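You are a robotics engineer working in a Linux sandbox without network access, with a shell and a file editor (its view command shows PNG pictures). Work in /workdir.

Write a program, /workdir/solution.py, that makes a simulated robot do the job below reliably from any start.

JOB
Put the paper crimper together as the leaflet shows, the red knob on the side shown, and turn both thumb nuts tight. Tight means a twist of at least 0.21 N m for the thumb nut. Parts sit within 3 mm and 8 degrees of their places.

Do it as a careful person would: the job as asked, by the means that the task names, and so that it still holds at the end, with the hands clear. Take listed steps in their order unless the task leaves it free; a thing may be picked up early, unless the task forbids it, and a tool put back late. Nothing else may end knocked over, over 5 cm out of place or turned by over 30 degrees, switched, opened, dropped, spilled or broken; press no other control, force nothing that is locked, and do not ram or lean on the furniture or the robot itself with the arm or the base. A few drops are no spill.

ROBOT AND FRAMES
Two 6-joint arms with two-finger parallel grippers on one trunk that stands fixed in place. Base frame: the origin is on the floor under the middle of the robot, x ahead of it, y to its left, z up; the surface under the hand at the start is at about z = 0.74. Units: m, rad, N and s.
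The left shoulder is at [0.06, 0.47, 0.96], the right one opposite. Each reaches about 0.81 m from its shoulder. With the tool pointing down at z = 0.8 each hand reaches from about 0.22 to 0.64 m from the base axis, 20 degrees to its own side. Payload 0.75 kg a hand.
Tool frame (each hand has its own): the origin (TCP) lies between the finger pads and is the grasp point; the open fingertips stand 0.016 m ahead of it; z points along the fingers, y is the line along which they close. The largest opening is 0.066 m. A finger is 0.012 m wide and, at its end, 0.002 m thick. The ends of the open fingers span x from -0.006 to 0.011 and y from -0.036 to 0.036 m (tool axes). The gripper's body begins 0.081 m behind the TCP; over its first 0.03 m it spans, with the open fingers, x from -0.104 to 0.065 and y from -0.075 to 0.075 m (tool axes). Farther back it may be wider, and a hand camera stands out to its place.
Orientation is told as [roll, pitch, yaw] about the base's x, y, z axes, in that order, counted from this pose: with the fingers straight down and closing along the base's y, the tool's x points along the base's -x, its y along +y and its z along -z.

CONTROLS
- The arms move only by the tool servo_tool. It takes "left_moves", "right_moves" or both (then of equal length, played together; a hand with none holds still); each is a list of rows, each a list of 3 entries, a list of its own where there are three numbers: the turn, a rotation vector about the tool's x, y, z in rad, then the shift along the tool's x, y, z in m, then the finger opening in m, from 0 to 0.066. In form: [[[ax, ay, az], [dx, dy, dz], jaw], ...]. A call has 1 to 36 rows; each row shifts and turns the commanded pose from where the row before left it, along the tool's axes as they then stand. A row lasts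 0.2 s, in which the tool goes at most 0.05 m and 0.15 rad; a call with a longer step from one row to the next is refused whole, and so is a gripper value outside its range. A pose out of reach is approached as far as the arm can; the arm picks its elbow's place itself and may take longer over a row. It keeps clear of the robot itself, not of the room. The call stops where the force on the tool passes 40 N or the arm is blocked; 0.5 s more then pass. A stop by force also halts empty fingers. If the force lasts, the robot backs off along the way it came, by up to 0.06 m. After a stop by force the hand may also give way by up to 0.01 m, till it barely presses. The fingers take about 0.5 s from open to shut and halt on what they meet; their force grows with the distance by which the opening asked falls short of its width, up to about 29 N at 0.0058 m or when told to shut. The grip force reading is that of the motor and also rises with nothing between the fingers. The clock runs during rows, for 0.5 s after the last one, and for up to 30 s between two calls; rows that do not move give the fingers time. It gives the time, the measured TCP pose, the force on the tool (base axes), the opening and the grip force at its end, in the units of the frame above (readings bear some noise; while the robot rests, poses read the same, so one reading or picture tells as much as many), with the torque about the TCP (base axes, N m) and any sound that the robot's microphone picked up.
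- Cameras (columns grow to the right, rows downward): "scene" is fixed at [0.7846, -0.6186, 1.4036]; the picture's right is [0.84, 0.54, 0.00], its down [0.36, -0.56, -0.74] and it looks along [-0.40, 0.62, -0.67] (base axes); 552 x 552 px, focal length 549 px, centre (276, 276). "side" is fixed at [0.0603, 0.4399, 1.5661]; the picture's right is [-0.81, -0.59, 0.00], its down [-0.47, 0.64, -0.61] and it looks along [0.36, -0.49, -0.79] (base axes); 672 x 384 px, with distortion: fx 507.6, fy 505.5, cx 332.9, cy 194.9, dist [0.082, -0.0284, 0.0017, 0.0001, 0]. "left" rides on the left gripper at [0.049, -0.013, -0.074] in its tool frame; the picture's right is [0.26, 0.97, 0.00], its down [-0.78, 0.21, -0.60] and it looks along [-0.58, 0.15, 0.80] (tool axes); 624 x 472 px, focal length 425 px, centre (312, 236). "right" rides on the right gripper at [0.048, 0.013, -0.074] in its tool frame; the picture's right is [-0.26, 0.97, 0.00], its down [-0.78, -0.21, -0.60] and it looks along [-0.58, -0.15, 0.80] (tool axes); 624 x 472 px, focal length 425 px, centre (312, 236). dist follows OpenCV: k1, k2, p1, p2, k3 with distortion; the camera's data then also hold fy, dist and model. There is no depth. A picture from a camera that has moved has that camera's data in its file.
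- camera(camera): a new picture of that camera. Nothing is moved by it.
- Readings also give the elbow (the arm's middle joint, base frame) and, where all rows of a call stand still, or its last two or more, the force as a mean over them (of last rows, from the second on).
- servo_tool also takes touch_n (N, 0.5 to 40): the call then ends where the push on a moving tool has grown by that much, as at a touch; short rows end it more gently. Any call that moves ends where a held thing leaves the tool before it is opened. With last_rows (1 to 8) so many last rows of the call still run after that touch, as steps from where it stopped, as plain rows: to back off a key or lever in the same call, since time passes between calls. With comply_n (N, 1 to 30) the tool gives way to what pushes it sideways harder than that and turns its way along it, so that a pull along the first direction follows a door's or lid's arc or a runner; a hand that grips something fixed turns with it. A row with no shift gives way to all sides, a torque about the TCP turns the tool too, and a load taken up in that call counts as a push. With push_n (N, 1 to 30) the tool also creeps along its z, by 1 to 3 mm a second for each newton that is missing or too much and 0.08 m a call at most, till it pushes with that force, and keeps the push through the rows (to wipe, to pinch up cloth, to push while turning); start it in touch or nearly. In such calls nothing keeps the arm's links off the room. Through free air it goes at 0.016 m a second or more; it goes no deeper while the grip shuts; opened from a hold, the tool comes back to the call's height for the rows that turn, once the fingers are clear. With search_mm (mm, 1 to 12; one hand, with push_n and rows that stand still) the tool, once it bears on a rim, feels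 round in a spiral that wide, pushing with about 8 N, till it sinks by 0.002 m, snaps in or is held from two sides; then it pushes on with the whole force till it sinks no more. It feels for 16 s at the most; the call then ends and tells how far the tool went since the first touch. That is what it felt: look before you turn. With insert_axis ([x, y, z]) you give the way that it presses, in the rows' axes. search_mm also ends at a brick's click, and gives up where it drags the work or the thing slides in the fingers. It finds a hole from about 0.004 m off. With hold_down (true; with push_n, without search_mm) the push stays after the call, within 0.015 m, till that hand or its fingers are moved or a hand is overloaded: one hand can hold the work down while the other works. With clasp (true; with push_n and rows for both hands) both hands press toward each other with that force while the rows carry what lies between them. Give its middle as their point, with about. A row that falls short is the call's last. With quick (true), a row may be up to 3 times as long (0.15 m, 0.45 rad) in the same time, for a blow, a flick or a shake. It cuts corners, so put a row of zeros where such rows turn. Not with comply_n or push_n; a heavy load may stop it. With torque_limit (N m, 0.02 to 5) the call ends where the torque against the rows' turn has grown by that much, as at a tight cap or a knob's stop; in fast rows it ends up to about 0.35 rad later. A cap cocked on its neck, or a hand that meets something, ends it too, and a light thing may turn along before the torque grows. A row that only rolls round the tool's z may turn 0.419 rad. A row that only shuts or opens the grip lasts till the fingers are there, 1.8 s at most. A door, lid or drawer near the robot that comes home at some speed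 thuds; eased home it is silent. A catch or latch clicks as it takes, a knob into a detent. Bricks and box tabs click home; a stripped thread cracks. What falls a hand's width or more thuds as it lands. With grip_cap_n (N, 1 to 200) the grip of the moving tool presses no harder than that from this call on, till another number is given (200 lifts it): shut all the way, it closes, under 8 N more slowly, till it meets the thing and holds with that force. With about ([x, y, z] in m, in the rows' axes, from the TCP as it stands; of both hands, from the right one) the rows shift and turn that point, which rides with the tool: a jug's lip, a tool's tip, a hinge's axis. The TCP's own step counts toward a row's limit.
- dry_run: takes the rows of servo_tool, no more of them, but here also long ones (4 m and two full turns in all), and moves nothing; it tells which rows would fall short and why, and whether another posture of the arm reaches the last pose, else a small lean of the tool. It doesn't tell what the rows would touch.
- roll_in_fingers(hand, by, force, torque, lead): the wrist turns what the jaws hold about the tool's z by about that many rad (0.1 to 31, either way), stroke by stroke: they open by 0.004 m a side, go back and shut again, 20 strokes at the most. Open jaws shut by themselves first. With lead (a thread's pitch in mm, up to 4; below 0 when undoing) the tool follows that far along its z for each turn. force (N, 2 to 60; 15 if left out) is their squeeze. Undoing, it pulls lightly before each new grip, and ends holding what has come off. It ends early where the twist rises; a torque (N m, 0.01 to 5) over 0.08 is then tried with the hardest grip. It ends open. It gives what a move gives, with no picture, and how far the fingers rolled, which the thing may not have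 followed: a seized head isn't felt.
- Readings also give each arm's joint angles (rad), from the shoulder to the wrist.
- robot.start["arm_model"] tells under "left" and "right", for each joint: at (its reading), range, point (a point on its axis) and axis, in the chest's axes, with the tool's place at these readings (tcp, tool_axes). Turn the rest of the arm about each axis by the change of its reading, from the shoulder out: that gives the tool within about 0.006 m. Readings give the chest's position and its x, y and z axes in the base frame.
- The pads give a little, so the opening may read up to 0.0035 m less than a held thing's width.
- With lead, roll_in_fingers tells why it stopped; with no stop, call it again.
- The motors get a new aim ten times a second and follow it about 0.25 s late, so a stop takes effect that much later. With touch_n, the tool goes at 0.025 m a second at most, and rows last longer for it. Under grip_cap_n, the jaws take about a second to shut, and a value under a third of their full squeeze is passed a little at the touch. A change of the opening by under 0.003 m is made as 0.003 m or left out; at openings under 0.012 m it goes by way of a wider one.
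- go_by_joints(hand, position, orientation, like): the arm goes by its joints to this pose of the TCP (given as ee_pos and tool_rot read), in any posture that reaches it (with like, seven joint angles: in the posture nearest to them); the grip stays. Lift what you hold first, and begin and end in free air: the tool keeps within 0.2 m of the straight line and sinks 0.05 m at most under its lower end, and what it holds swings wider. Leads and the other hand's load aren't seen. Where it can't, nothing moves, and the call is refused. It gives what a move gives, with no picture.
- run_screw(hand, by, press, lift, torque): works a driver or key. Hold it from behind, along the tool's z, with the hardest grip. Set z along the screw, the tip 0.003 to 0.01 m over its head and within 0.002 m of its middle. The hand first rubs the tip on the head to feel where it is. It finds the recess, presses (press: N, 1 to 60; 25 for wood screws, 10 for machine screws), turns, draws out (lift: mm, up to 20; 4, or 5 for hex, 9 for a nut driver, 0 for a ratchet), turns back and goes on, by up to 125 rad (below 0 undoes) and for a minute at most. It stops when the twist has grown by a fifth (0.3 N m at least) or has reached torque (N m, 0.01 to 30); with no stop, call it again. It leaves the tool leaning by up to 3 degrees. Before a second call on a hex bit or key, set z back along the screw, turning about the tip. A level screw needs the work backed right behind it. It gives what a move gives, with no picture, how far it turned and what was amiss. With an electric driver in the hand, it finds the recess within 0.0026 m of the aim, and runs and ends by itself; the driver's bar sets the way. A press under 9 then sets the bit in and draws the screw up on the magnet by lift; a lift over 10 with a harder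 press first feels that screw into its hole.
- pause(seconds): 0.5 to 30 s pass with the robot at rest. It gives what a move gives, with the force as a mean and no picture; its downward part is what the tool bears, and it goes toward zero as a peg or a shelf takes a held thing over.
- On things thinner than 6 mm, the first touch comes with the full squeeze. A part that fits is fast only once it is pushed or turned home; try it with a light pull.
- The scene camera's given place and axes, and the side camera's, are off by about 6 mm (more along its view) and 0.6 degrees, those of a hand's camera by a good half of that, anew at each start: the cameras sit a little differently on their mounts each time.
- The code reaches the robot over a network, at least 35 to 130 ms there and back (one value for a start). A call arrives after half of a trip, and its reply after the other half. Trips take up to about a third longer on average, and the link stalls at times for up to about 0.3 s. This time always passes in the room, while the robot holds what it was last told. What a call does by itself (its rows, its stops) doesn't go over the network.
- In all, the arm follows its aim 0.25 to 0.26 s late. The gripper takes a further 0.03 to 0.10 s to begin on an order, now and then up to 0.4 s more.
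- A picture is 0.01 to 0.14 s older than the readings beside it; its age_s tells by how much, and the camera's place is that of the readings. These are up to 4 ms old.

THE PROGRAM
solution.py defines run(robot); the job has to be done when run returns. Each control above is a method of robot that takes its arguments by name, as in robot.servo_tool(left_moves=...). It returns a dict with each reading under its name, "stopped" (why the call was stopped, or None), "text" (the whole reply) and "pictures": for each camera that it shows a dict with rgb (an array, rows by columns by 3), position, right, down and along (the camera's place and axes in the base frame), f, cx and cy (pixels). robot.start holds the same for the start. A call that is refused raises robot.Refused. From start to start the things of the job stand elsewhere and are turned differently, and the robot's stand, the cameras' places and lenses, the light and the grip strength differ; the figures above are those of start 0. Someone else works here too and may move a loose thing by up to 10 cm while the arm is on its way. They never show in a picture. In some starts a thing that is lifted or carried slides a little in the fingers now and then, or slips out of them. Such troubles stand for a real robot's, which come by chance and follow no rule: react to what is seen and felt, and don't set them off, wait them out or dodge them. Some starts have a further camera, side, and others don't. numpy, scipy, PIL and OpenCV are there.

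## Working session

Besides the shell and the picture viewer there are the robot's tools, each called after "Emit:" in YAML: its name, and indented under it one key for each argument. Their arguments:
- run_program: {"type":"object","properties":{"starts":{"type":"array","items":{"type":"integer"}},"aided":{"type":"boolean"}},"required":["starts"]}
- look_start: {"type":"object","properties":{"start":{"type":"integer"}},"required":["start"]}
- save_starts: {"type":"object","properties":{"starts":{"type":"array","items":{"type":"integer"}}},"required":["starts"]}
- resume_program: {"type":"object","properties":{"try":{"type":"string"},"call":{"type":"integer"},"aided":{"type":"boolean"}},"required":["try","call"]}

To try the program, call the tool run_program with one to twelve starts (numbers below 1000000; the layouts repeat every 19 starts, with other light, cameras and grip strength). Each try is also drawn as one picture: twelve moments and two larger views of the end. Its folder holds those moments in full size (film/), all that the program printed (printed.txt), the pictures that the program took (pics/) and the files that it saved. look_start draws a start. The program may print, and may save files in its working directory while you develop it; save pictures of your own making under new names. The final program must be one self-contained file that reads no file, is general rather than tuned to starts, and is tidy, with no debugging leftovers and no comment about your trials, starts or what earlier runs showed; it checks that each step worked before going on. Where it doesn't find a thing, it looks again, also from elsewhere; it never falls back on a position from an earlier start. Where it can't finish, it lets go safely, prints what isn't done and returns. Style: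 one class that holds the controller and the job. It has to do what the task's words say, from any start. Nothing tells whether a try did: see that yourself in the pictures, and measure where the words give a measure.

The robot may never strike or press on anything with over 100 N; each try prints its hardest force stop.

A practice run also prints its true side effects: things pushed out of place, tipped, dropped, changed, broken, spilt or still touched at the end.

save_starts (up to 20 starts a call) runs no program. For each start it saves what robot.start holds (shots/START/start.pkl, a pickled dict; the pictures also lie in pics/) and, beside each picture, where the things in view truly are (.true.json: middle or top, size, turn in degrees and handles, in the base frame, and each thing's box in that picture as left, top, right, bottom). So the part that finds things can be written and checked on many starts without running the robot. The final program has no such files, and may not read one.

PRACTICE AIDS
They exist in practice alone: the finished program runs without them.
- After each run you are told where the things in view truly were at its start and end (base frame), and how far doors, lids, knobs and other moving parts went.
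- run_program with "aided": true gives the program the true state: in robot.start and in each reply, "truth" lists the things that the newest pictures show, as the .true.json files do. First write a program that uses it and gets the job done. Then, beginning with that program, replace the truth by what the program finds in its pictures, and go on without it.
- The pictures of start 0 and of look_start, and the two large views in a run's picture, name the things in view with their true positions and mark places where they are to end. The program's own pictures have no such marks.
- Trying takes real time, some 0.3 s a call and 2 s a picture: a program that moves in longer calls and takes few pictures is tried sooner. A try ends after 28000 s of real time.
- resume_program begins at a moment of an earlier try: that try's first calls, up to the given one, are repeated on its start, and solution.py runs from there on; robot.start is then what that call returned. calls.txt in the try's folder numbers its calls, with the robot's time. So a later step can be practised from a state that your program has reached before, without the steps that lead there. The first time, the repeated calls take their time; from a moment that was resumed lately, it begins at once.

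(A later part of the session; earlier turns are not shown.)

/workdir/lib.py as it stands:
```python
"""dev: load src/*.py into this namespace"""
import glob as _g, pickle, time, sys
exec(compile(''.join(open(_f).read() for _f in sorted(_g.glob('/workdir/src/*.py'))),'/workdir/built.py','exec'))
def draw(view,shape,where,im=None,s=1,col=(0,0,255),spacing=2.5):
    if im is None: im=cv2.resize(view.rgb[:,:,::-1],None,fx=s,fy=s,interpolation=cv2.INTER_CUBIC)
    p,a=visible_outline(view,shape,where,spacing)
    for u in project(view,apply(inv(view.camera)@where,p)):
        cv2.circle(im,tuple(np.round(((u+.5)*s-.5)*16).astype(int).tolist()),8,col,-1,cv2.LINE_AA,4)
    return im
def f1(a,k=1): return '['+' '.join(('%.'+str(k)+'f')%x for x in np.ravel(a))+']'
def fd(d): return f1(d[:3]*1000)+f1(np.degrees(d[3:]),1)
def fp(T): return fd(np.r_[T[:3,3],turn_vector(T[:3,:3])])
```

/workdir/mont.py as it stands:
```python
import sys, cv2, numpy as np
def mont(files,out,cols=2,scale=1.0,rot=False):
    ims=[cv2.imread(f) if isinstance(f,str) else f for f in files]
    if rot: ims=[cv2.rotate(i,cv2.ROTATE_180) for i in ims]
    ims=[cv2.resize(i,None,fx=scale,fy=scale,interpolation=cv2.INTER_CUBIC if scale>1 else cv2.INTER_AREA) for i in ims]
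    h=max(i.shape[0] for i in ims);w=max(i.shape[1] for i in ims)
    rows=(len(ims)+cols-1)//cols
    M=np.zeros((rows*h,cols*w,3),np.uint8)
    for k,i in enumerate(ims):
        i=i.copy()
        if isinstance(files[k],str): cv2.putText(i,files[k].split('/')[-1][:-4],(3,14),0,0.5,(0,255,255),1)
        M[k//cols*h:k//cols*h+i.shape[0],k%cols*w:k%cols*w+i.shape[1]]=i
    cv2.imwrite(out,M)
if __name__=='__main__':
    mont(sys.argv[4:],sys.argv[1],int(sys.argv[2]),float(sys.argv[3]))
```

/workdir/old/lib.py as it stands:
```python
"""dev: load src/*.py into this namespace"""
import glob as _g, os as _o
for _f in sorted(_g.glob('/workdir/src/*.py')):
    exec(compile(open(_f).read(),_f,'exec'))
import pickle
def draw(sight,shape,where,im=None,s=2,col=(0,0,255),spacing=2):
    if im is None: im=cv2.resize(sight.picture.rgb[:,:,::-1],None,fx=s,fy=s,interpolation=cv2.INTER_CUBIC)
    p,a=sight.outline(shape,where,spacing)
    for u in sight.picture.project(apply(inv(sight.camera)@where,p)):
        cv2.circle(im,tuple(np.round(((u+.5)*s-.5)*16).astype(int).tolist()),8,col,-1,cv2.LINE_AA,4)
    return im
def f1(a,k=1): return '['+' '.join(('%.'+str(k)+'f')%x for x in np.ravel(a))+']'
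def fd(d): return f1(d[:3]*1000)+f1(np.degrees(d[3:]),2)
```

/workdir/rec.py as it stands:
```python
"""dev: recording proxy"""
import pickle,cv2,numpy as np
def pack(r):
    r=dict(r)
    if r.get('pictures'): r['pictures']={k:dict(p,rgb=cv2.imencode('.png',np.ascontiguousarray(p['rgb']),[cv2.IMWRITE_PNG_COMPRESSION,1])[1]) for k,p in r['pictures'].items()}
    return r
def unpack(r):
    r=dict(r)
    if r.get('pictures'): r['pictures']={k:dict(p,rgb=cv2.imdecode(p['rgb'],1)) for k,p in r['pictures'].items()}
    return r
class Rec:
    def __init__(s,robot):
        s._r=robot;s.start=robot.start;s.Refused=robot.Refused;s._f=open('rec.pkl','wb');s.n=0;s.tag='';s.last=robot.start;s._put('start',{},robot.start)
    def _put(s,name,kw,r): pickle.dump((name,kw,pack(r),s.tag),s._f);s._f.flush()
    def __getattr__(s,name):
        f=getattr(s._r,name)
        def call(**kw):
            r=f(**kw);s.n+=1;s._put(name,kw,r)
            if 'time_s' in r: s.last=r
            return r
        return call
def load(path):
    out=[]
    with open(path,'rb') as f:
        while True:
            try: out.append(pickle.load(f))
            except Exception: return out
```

Emit:
run_program:
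  starts: [1,4,5,7,8,9,12,13,17,18,10,6]
  aided: true

```text
start 1: the program ran to its end; ended at 43 s after 28 calls; force stops 0; side effects: none; picture: runs/013_start1/film.png
truly, at the start (base frame, m): roller with red knob middle [0.472, -0.322, 0.767], turned 153.0 degrees; plain roller middle [0.654, -0.285, 0.777], turned -90.0 degrees; brass spacer block middle [0.387, -0.065, 0.758], turned -99.0 degrees; nylon pressure block middle [0.4, -0.11, 0.757], turned -36.0 degrees; brass spacer block middle [0.557, -0.132, 0.758], turned 15.0 degrees; nylon pressure block middle [0.495, 0.215, 0.757], turned -131.0 degrees; crimper bridge middle [0.65, 0.235, 0.761], turned -90.0 degrees; feed plate middle [0.555, 0.285, 0.762], turned -90.0 degrees; thumb nut middle [0.398, 0.347, 0.756], turned -178.0 degrees; thumb nut middle [0.459, -0.414, 0.756], turned -117.0 degrees; crimper frame middle [0.568, -0.025, 0.808], turned -90.0 degrees; crimper project board middle [0.55, -0.025, 0.759], turned -90.0 degrees
truly, at the end (base frame, m): roller with red knob middle [0.472, -0.322, 0.767], turned 153.0 degrees; plain roller middle [0.654, -0.285, 0.777], turned -90.0 degrees; brass spacer block middle [0.387, -0.065, 0.758], turned -99.0 degrees; nylon pressure block middle [0.4, -0.11, 0.757], turned -36.0 degrees; brass spacer block middle [0.557, -0.132, 0.758], turned 15.0 degrees; nylon pressure block middle [0.495, 0.215, 0.757], turned -131.0 degrees; crimper bridge middle [0.65, 0.235, 0.761], turned -90.0 degrees; feed plate middle [0.555, 0.285, 0.762], turned -90.0 degrees; thumb nut middle [0.398, 0.347, 0.756], turned -178.0 degrees; thumb nut middle [0.459, -0.414, 0.756], turned -117.0 degrees

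start 4: the program ran to its end; ended at 51 s after 32 calls; force stops 0; side effects: none; picture: runs/013_start4/film.png
truly, at the start (base frame, m): roller with red knob middle [0.469, -0.2, 0.777], turned -90.0 degrees; plain roller middle [0.554, -0.185, 0.777], turned -90.0 degrees; brass spacer block middle [0.268, -0.132, 0.751], turned -32.0 degrees; nylon pressure block middle [0.267, 0.078, 0.75], turned -52.0 degrees; brass spacer block middle [0.332, -0.009, 0.758], turned -3.0 degrees; nylon pressure block middle [0.333, 0.223, 0.757], turned 93.0 degrees; crimper bridge middle [0.55, 0.335, 0.761], turned -90.0 degrees; feed plate middle [0.455, 0.385, 0.762], turned -90.0 degrees; thumb nut middle [0.335, 0.401, 0.756], turned 71.0 degrees; thumb nut middle [0.39, -0.286, 0.756], turned -94.0 degrees; crimper frame middle [0.467, 0.075, 0.808], turned -90.0 degrees; crimper project board middle [0.45, 0.075, 0.759], turned -90.0 degrees
truly, at the end (base frame, m): roller with red knob middle [0.469, -0.2, 0.777], turned -90.0 degrees; plain roller middle [0.554, -0.185, 0.777], turned -90.0 degrees; brass spacer block middle [0.268, -0.132, 0.751], turned -32.0 degrees; nylon pressure block middle [0.267, 0.078, 0.75], turned -52.0 degrees; brass spacer block middle [0.332, -0.009, 0.758], turned -3.0 degrees; nylon pressure block middle [0.333, 0.223, 0.757], turned 93.0 degrees; crimper bridge middle [0.55, 0.335, 0.761], turned -90.0 degrees; feed plate middle [0.455, 0.385, 0.762], turned -90.0 degrees; thumb nut middle [0.335, 0.401, 0.756], turned 71.0 degrees; thumb nut middle [0.39, -0.286, 0.756], turned -94.0 degrees

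start 5: the program ran to its end; ended at 50 s after 32 calls; force stops 0; side effects: none; picture: runs/013_start5/film.png
truly, at the start (base frame, m): roller with red knob middle [0.424, -0.347, 0.767], turned 179.0 degrees; plain roller middle [0.604, -0.235, 0.777], turned -90.0 degrees; brass spacer block middle [0.314, -0.255, 0.751], turned -69.0 degrees; nylon pressure block middle [0.439, 0.239, 0.757], turned -26.0 degrees; brass spacer block middle [0.48, -0.077, 0.758], turned -23.0 degrees; nylon pressure block middle [0.383, -0.085, 0.757], turned -83.0 degrees; crimper bridge middle [0.6, 0.285, 0.761], turned -90.0 degrees; feed plate middle [0.505, 0.335, 0.762], turned -90.0 degrees; thumb nut middle [0.35, 0.3, 0.756], turned -39.0 degrees; thumb nut middle [0.387, -0.252, 0.756], turned -72.0 degrees; crimper frame middle [0.518, 0.025, 0.808], turned -90.0 degrees; crimper project board middle [0.5, 0.025, 0.759], turned -90.0 degrees
truly, at the end (base frame, m): roller with red knob middle [0.424, -0.347, 0.767], turned 179.0 degrees; plain roller middle [0.604, -0.235, 0.777], turned -90.0 degrees; brass spacer block middle [0.314, -0.255, 0.751], turned -69.0 degrees; nylon pressure block middle [0.439, 0.239, 0.757], turned -26.0 degrees; brass spacer block middle [0.48, -0.077, 0.758], turned -23.0 degrees; nylon pressure block middle [0.383, -0.085, 0.757], turned -83.0 degrees; crimper bridge middle [0.6, 0.285, 0.761], turned -90.0 degrees; feed plate middle [0.505, 0.335, 0.762], turned -90.0 degrees; thumb nut middle [0.35, 0.3, 0.756], turned -39.0 degrees; thumb nut middle [0.387, -0.252, 0.756], turned -72.0 degrees

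start 7: the program ran to its end; ended at 49 s after 32 calls; force stops 0; side effects: none; picture: runs/013_start7/film.png
truly, at the start (base frame, m): roller with red knob middle [0.412, -0.248, 0.767], turned 1.0 degrees; plain roller middle [0.604, -0.185, 0.777], turned -90.0 degrees; brass spacer block middle [0.428, 0.247, 0.758], turned -73.0 degrees; nylon pressure block middle [0.335, -0.041, 0.757], turned 3.0 degrees; brass spacer block middle [0.458, -0.164, 0.758], turned -111.0 degrees; nylon pressure block middle [0.312, 0.023, 0.75], turned -10.0 degrees; crimper bridge middle [0.6, 0.335, 0.761], turned -90.0 degrees; feed plate middle [0.505, 0.385, 0.762], turned -90.0 degrees; thumb nut middle [0.388, 0.379, 0.756], turned -101.0 degrees; thumb nut middle [0.414, -0.325, 0.756], turned -144.0 degrees; crimper frame middle [0.518, 0.075, 0.808], turned -90.0 degrees; crimper project board middle [0.5, 0.075, 0.759], turned -90.0 degrees
truly, at the end (base frame, m): roller with red knob middle [0.412, -0.248, 0.767], turned 1.0 degrees; plain roller middle [0.604, -0.185, 0.777], turned -90.0 degrees; brass spacer block middle [0.428, 0.247, 0.758], turned -73.0 degrees; nylon pressure block middle [0.335, -0.041, 0.757], turned 3.0 degrees; brass spacer block middle [0.458, -0.164, 0.758], turned -111.0 degrees; nylon pressure block middle [0.312, 0.023, 0.75], turned -10.0 degrees; crimper bridge middle [0.6, 0.335, 0.761], turned -90.0 degrees; feed plate middle [0.505, 0.385, 0.762], turned -90.0 degrees; thumb nut middle [0.388, 0.379, 0.756], turned -101.0 degrees; thumb nut middle [0.414, -0.325, 0.756], turned -144.0 degrees

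start 8: the program ran to its end; ended at 41 s after 28 calls; force stops 0; side effects: none; picture: runs/013_start8/film.png
truly, at the start (base frame, m): roller with red knob middle [0.519, -0.25, 0.777], turned -90.0 degrees; plain roller middle [0.604, -0.235, 0.777], turned -90.0 degrees; brass spacer block middle [0.354, 0.15, 0.758], turned -143.0 degrees; nylon pressure block middle [0.397, 0.278, 0.757], turned -17.0 degrees; brass spacer block middle [0.35, -0.039, 0.758], turned 88.0 degrees; nylon pressure block middle [0.321, 0.314, 0.751], turned -87.0 degrees; crimper bridge middle [0.6, 0.285, 0.761], turned -90.0 degrees; feed plate middle [0.505, 0.335, 0.762], turned -90.0 degrees; thumb nut middle [0.369, 0.379, 0.756], turned 0.0 degrees; thumb nut middle [0.38, -0.338, 0.756], turned -17.0 degrees; crimper frame middle [0.518, 0.025, 0.808], turned -90.0 degrees; crimper project board middle [0.5, 0.025, 0.759], turned -90.0 degrees
truly, at the end (base frame, m): roller with red knob middle [0.519, -0.25, 0.777], turned -90.0 degrees; plain roller middle [0.604, -0.235, 0.777], turned -90.0 degrees; brass spacer block middle [0.354, 0.15, 0.758], turned -143.0 degrees; nylon pressure block middle [0.397, 0.278, 0.757], turned -17.0 degrees; brass spacer block middle [0.35, -0.039, 0.758], turned 88.0 degrees; nylon pressure block middle [0.321, 0.314, 0.751], turned -87.0 degrees; crimper bridge middle [0.6, 0.285, 0.761], turned -90.0 degrees; feed plate middle [0.505, 0.335, 0.762], turned -90.0 degrees; thumb nut middle [0.369, 0.379, 0.756], turned 0.0 degrees; thumb nut middle [0.38, -0.338, 0.756], turned -17.0 degrees

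start 9: the program ran to its end; ended at 58 s after 36 calls; force stops 0; side effects: none; picture: runs/013_start9/film.png
truly, at the start (base frame, m): roller with red knob middle [0.432, -0.336, 0.767], turned 87.0 degrees; plain roller middle [0.554, -0.285, 0.777], turned -90.0 degrees; brass spacer block middle [0.262, -0.244, 0.75], turned 153.0 degrees; nylon pressure block middle [0.269, 0.033, 0.75], turned -158.0 degrees; brass spacer block middle [0.478, -0.159, 0.758], turned -116.0 degrees; nylon pressure block middle [0.351, -0.088, 0.757], turned 80.0 degrees; crimper bridge middle [0.55, 0.235, 0.761], turned -90.0 degrees; feed plate middle [0.455, 0.285, 0.762], turned -90.0 degrees; thumb nut middle [0.356, 0.333, 0.756], turned -47.0 degrees; thumb nut middle [0.495, -0.312, 0.756], turned -174.0 degrees; crimper frame middle [0.468, -0.025, 0.808], turned -90.0 degrees; crimper project board middle [0.45, -0.025, 0.759], turned -90.0 degrees; crimper leaflet middle [0.765, 0.086, 0.873], turned -83.0 degrees
truly, at the end (base frame, m): roller with red knob middle [0.432, -0.336, 0.767], turned 87.0 degrees; plain roller middle [0.554, -0.285, 0.777], turned -90.0 degrees; brass spacer block middle [0.262, -0.244, 0.75], turned 153.0 degrees; nylon pressure block middle [0.269, 0.033, 0.75], turned -158.0 degrees; brass spacer block middle [0.478, -0.159, 0.758], turned -116.0 degrees; nylon pressure block middle [0.351, -0.088, 0.757], turned 80.0 degrees; crimper bridge middle [0.55, 0.235, 0.761], turned -90.0 degrees; feed plate middle [0.455, 0.285, 0.762], turned -90.0 degrees; thumb nut middle [0.356, 0.333, 0.756], turned -47.0 degrees; thumb nut middle [0.495, -0.312, 0.756], turned -174.0 degrees

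start 12: the program ran to its end; ended at 42 s after 28 calls; force stops 0; side effects: none; picture: runs/013_start12/film.png
truly, at the start (base frame, m): roller with red knob middle [0.536, -0.297, 0.767], turned -2.0 degrees; plain roller middle [0.554, -0.185, 0.777], turned -90.0 degrees; brass spacer block middle [0.352, 0.044, 0.758], turned -38.0 degrees; nylon pressure block middle [0.393, 0.314, 0.757], turned 134.0 degrees; brass spacer block middle [0.312, -0.059, 0.758], turned 119.0 degrees; nylon pressure block middle [0.37, 0.13, 0.757], turned -2.0 degrees; crimper bridge middle [0.55, 0.335, 0.761], turned -90.0 degrees; feed plate middle [0.455, 0.385, 0.762], turned -90.0 degrees; thumb nut middle [0.297, 0.344, 0.756], turned 138.0 degrees; thumb nut middle [0.331, -0.242, 0.756], turned 29.0 degrees; crimper frame middle [0.468, 0.075, 0.808], turned -90.0 degrees; crimper project board middle [0.45, 0.075, 0.759], turned -90.0 degrees
truly, at the end (base frame, m): roller with red knob middle [0.536, -0.297, 0.767], turned -2.0 degrees; plain roller middle [0.554, -0.185, 0.777], turned -90.0 degrees; brass spacer block middle [0.352, 0.044, 0.758], turned -38.0 degrees; nylon pressure block middle [0.393, 0.314, 0.757], turned 134.0 degrees; brass spacer block middle [0.312, -0.059, 0.758], turned 119.0 degrees; nylon pressure block middle [0.37, 0.13, 0.757], turned -2.0 degrees; crimper bridge middle [0.55, 0.335, 0.761], turned -90.0 degrees; feed plate middle [0.455, 0.385, 0.762], turned -90.0 degrees; thumb nut middle [0.297, 0.344, 0.756], turned 138.0 degrees; thumb nut middle [0.331, -0.242, 0.756], turned 29.0 degrees

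start 13: the program ran to its end; ended at 42 s after 28 calls; force stops 0; side effects: none; picture: runs/013_start13/film.png
truly, at the start (base frame, m): roller with red knob middle [0.519, -0.25, 0.777], turned -90.0 degrees; plain roller middle [0.604, -0.235, 0.777], turned -90.0 degrees; brass spacer block middle [0.317, 0.004, 0.751], turned -86.0 degrees; nylon pressure block middle [0.459, -0.086, 0.757], turned 131.0 degrees; brass spacer block middle [0.39, -0.136, 0.758], turned 119.0 degrees; nylon pressure block middle [0.411, 0.06, 0.757], turned -98.0 degrees; crimper bridge middle [0.6, 0.285, 0.761], turned -90.0 degrees; feed plate middle [0.505, 0.335, 0.762], turned -90.0 degrees; thumb nut middle [0.358, 0.366, 0.756], turned 123.0 degrees; thumb nut middle [0.394, -0.361, 0.756], turned 143.0 degrees; crimper frame middle [0.518, 0.025, 0.808], turned -90.0 degrees; crimper project board middle [0.5, 0.025, 0.759], turned -90.0 degrees
truly, at the end (base frame, m): roller with red knob middle [0.519, -0.25, 0.777], turned -90.0 degrees; plain roller middle [0.604, -0.235, 0.777], turned -90.0 degrees; brass spacer block middle [0.317, 0.004, 0.751], turned -86.0 degrees; nylon pressure block middle [0.459, -0.086, 0.757], turned 131.0 degrees; brass spacer block middle [0.39, -0.136, 0.758], turned 119.0 degrees; nylon pressure block middle [0.411, 0.06, 0.757], turned -98.0 degrees; crimper bridge middle [0.6, 0.285, 0.761], turned -90.0 degrees; feed plate middle [0.505, 0.335, 0.762], turned -90.0 degrees; thumb nut middle [0.358, 0.366, 0.756], turned 123.0 degrees; thumb nut middle [0.394, -0.361, 0.756], turned 143.0 degrees

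start 17: the program ran to its end; ended at 50 s after 32 calls; force stops 0; side effects: none; picture: runs/013_start17/film.png
truly, at the start (base frame, m): roller with red knob middle [0.519, -0.2, 0.777], turned -90.0 degrees; plain roller middle [0.604, -0.185, 0.777], turned -90.0 degrees; brass spacer block middle [0.314, -0.053, 0.751], turned 111.0 degrees; nylon pressure block middle [0.311, 0.054, 0.751], turned 78.0 degrees; brass spacer block middle [0.425, 0.027, 0.758], turned 58.0 degrees; nylon pressure block middle [0.432, 0.269, 0.757], turned -54.0 degrees; crimper bridge middle [0.6, 0.335, 0.761], turned -90.0 degrees; feed plate middle [0.505, 0.385, 0.762], turned -90.0 degrees; thumb nut middle [0.381, 0.405, 0.756], turned -107.0 degrees; thumb nut middle [0.403, -0.26, 0.756], turned 20.0 degrees; crimper frame middle [0.518, 0.075, 0.808], turned -90.0 degrees; crimper project board middle [0.5, 0.075, 0.759], turned -90.0 degrees
truly, at the end (base frame, m): roller with red knob middle [0.519, -0.2, 0.777], turned -90.0 degrees; plain roller middle [0.604, -0.185, 0.777], turned -90.0 degrees; brass spacer block middle [0.314, -0.053, 0.751], turned 111.0 degrees; nylon pressure block middle [0.311, 0.054, 0.751], turned 78.0 degrees; brass spacer block middle [0.425, 0.027, 0.758], turned 58.0 degrees; nylon pressure block middle [0.432, 0.269, 0.757], turned -54.0 degrees; crimper bridge middle [0.6, 0.335, 0.761], turned -90.0 degrees; feed plate middle [0.505, 0.385, 0.762], turned -90.0 degrees; thumb nut middle [0.381, 0.405, 0.756], turned -107.0 degrees; thumb nut middle [0.403, -0.26, 0.756], turned 20.0 degrees

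start 18: the program ran to its end; ended at 52 s after 32 calls; force stops 0; side effects: none; picture: runs/013_start18/film.png
truly, at the start (base frame, m): roller with red knob middle [0.364, -0.217, 0.767], turned -1.0 degrees; plain roller middle [0.554, -0.185, 0.777], turned -90.0 degrees; brass spacer block middle [0.267, 0.128, 0.751], turned -88.0 degrees; nylon pressure block middle [0.372, 0.29, 0.757], turned 82.0 degrees; brass spacer block middle [0.484, -0.106, 0.758], turned -80.0 degrees; nylon pressure block middle [0.305, 0.247, 0.757], turned -14.0 degrees; crimper bridge middle [0.55, 0.335, 0.761], turned -90.0 degrees; feed plate middle [0.455, 0.385, 0.762], turned -90.0 degrees; thumb nut middle [0.343, 0.423, 0.756], turned -25.0 degrees; thumb nut middle [0.362, -0.295, 0.756], turned 165.0 degrees; crimper frame middle [0.467, 0.075, 0.808], turned -90.0 degrees; crimper project board middle [0.45, 0.075, 0.759], turned -90.0 degrees
truly, at the end (base frame, m): roller with red knob middle [0.364, -0.217, 0.767], turned -1.0 degrees; plain roller middle [0.554, -0.185, 0.777], turned -90.0 degrees; brass spacer block middle [0.267, 0.128, 0.751], turned -88.0 degrees; nylon pressure block middle [0.372, 0.29, 0.757], turned 82.0 degrees; brass spacer block middle [0.484, -0.106, 0.758], turned -80.0 degrees; nylon pressure block middle [0.305, 0.247, 0.757], turned -14.0 degrees; crimper bridge middle [0.55, 0.335, 0.761], turned -90.0 degrees; feed plate middle [0.455, 0.385, 0.762], turned -90.0 degrees; thumb nut middle [0.343, 0.423, 0.756], turned -25.0 degrees; thumb nut middle [0.362, -0.295, 0.756], turned 165.0 degrees

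start 10: the program ran to its end; ended at 35 s after 24 calls; force stops 0; side effects: none; picture: runs/013_start10/film.png
truly, at the start (base frame, m): roller with red knob middle [0.569, -0.3, 0.777], turned -90.0 degrees; plain roller middle [0.654, -0.285, 0.777], turned -90.0 degrees; brass spacer block middle [0.411, -0.143, 0.758], turned 61.0 degrees; nylon pressure block middle [0.437, -0.099, 0.757], turned -22.0 degrees; brass spacer block middle [0.393, -0.296, 0.758], turned -180.0 degrees; nylon pressure block middle [0.429, -0.026, 0.757], turned 72.0 degrees; crimper bridge middle [0.65, 0.235, 0.761], turned -90.0 degrees; feed plate middle [0.555, 0.285, 0.762], turned -90.0 degrees; thumb nut middle [0.406, 0.336, 0.756], turned 68.0 degrees; thumb nut middle [0.418, -0.383, 0.756], turned -51.0 degrees; crimper frame middle [0.568, -0.025, 0.808], turned -90.0 degrees; crimper project board middle [0.55, -0.025, 0.759], turned -90.0 degrees
truly, at the end (base frame, m): roller with red knob middle [0.569, -0.3, 0.777], turned -90.0 degrees; plain roller middle [0.654, -0.285, 0.777], turned -90.0 degrees; brass spacer block middle [0.411, -0.143, 0.758], turned 61.0 degrees; nylon pressure block middle [0.437, -0.099, 0.757], turned -22.0 degrees; brass spacer block middle [0.393, -0.296, 0.758], turned -180.0 degrees; nylon pressure block middle [0.429, -0.026, 0.757], turned 72.0 degrees; crimper bridge middle [0.65, 0.235, 0.761], turned -90.0 degrees; feed plate middle [0.555, 0.285, 0.762], turned -90.0 degrees; thumb nut middle [0.406, 0.336, 0.756], turned 68.0 degrees; thumb nut middle [0.418, -0.383, 0.756], turned -51.0 degrees

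start 6: the program ran to its end; ended at 34 s after 24 calls; force stops 0; side effects: none; picture: runs/013_start6/film.png
truly, at the start (base frame, m): roller with red knob middle [0.519, -0.3, 0.777], turned -90.0 degrees; plain roller middle [0.604, -0.285, 0.777], turned -90.0 degrees; brass spacer block middle [0.332, -0.039, 0.758], turned -100.0 degrees; nylon pressure block middle [0.334, -0.118, 0.757], turned 180.0 degrees; brass spacer block middle [0.363, -0.282, 0.758], turned -43.0 degrees; nylon pressure block middle [0.349, 0.13, 0.757], turned -60.0 degrees; crimper bridge middle [0.6, 0.235, 0.761], turned -90.0 degrees; feed plate middle [0.505, 0.285, 0.762], turned -90.0 degrees; thumb nut middle [0.353, 0.347, 0.756], turned -125.0 degrees; thumb nut middle [0.385, -0.382, 0.756], turned -8.0 degrees; crimper frame middle [0.518, -0.025, 0.808], turned -90.0 degrees; crimper project board middle [0.5, -0.025, 0.759], turned -90.0 degrees
truly, at the end (base frame, m): roller with red knob middle [0.519, -0.3, 0.777], turned -90.0 degrees; plain roller middle [0.604, -0.285, 0.777], turned -90.0 degrees; brass spacer block middle [0.332, -0.039, 0.758], turned -100.0 degrees; nylon pressure block middle [0.334, -0.118, 0.757], turned 180.0 degrees; brass spacer block middle [0.363, -0.282, 0.758], turned -43.0 degrees; nylon pressure block middle [0.349, 0.13, 0.757], turned -60.0 degrees; crimper bridge middle [0.6, 0.235, 0.761], turned -90.0 degrees; feed plate middle [0.505, 0.285, 0.762], turned -90.0 degrees; thumb nut middle [0.353, 0.347, 0.756], turned -125.0 degrees; thumb nut middle [0.385, -0.382, 0.756], turned -8.0 degrees
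```

```bash
cd /workdir
cat > /tmp/a.py <<'E'
from lib import *
from rec import *
from mont import mont
ims=[];S=[]
for s in(1,4,5,7,8,9,12,13,17,18):
    L=load('runs/013_start%d/rec.pkl'%s);k=0
    for n,kw,r,tag in L:
        if tag=='close' and n=='camera':
            k+=1
            if k%2: continue
            im=unpack(r)['pictures'][kw['camera']]['rgb'][::-1,::-1,::-1]
            near=min(r['truth'],key=lambda t:np.hypot((t['box'][0]+t['box'][2])/2-312,(t['box'][1]+t['box'][3])/2-170)+(0 if 'block' in t['name'] or 'knob' in t['name'] else 999))
            im=im[230:420,217:407] if 'block' in near['name'] else cv2.resize(im[:,76:548],(190,190),interpolation=cv2.INTER_AREA)
            im=cv2.resize(im,(280,280));cv2.putText(im,'%d t%d'%(s,near['tilt']),(3,15),0,.5,(0,255,255));ims.append(im)
mont(ims,'v/a.png',6)
for s in(9,18):
    S+=[unpack(r)['pictures'][kw['camera']]['rgb'][::-1,::-1,::-1] for n,kw,r,tag in load('runs/013_start%d/rec.pkl'%s) if tag=='survey' and n=='camera']
mont(S,'v/b.png',5,.58)
E
./py /tmp/a.py
```

```text
Traceback (most recent call last):
  File "/tmp/a.py", line 12, in <module>
    near=min(r['truth'],key=lambda t:np.hypot((t['box'][0]+t['box'][2])/2-312,(t['box'][1]+t['box'][3])/2-170)+(0 if 'block' in t['name'] or 'knob' in t['name'] else 999))
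  File "/tmp/a.py", line 12, in <lambda>
    near=min(r['truth'],key=lambda t:np.hypot((t['box'][0]+t['box'][2])/2-312,(t['box'][1]+t['box'][3])/2-170)+(0 if 'block' in t['name'] or 'knob' in t['name'] else 999))
                                               ~^^^^^^^
KeyError: 'box'
```

View /workdir/v/a.png

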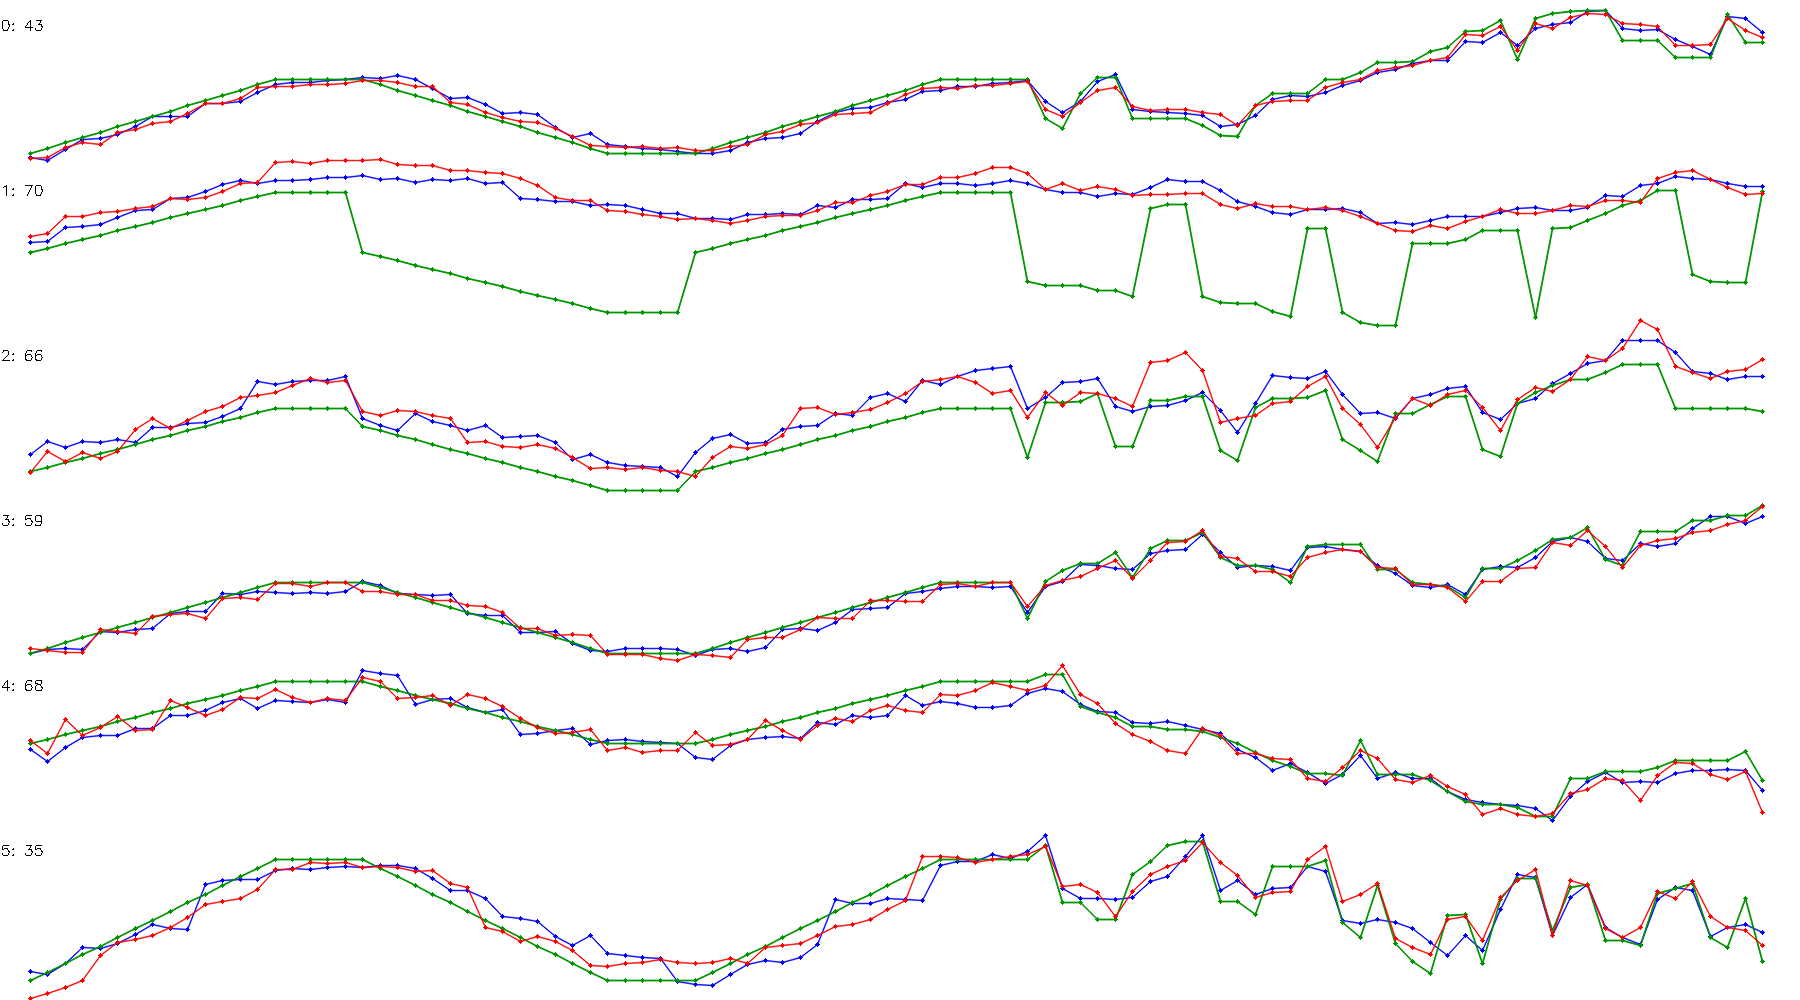

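View /workdir/v/b.png

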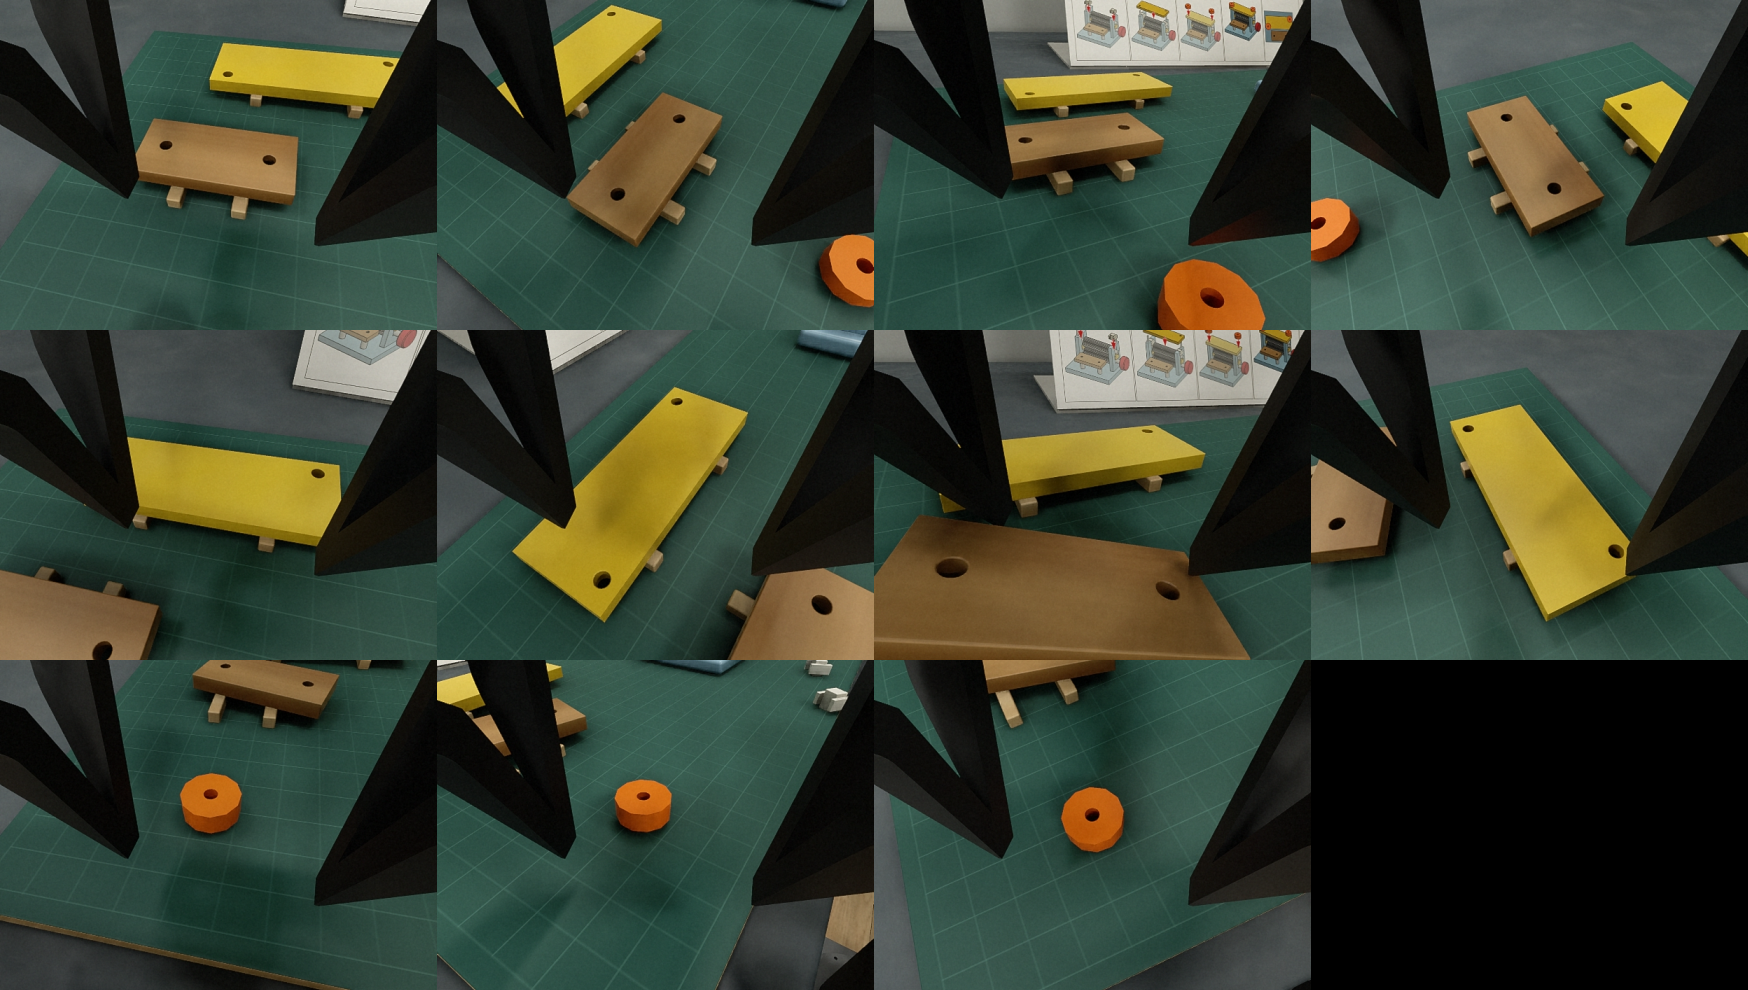

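```bash
cd /workdir && sed -i 's|^OMP|rm -f /workdir/v/a.png /workdir/v/b.png /workdir/v/c.png\nOMP|' py && sed -i "s|near=min(r\['truth'\].*|cp=np.array(r['pictures'][kw['camera']]['position']);near=min([t for t in r['truth'] if 'block' in t['name'] or 'knob' in t['name']],key=lambda t:length(t['centre']-cp))|" /tmp/a.py && ./py /tmp/a.py
```

```text
(no output)
```

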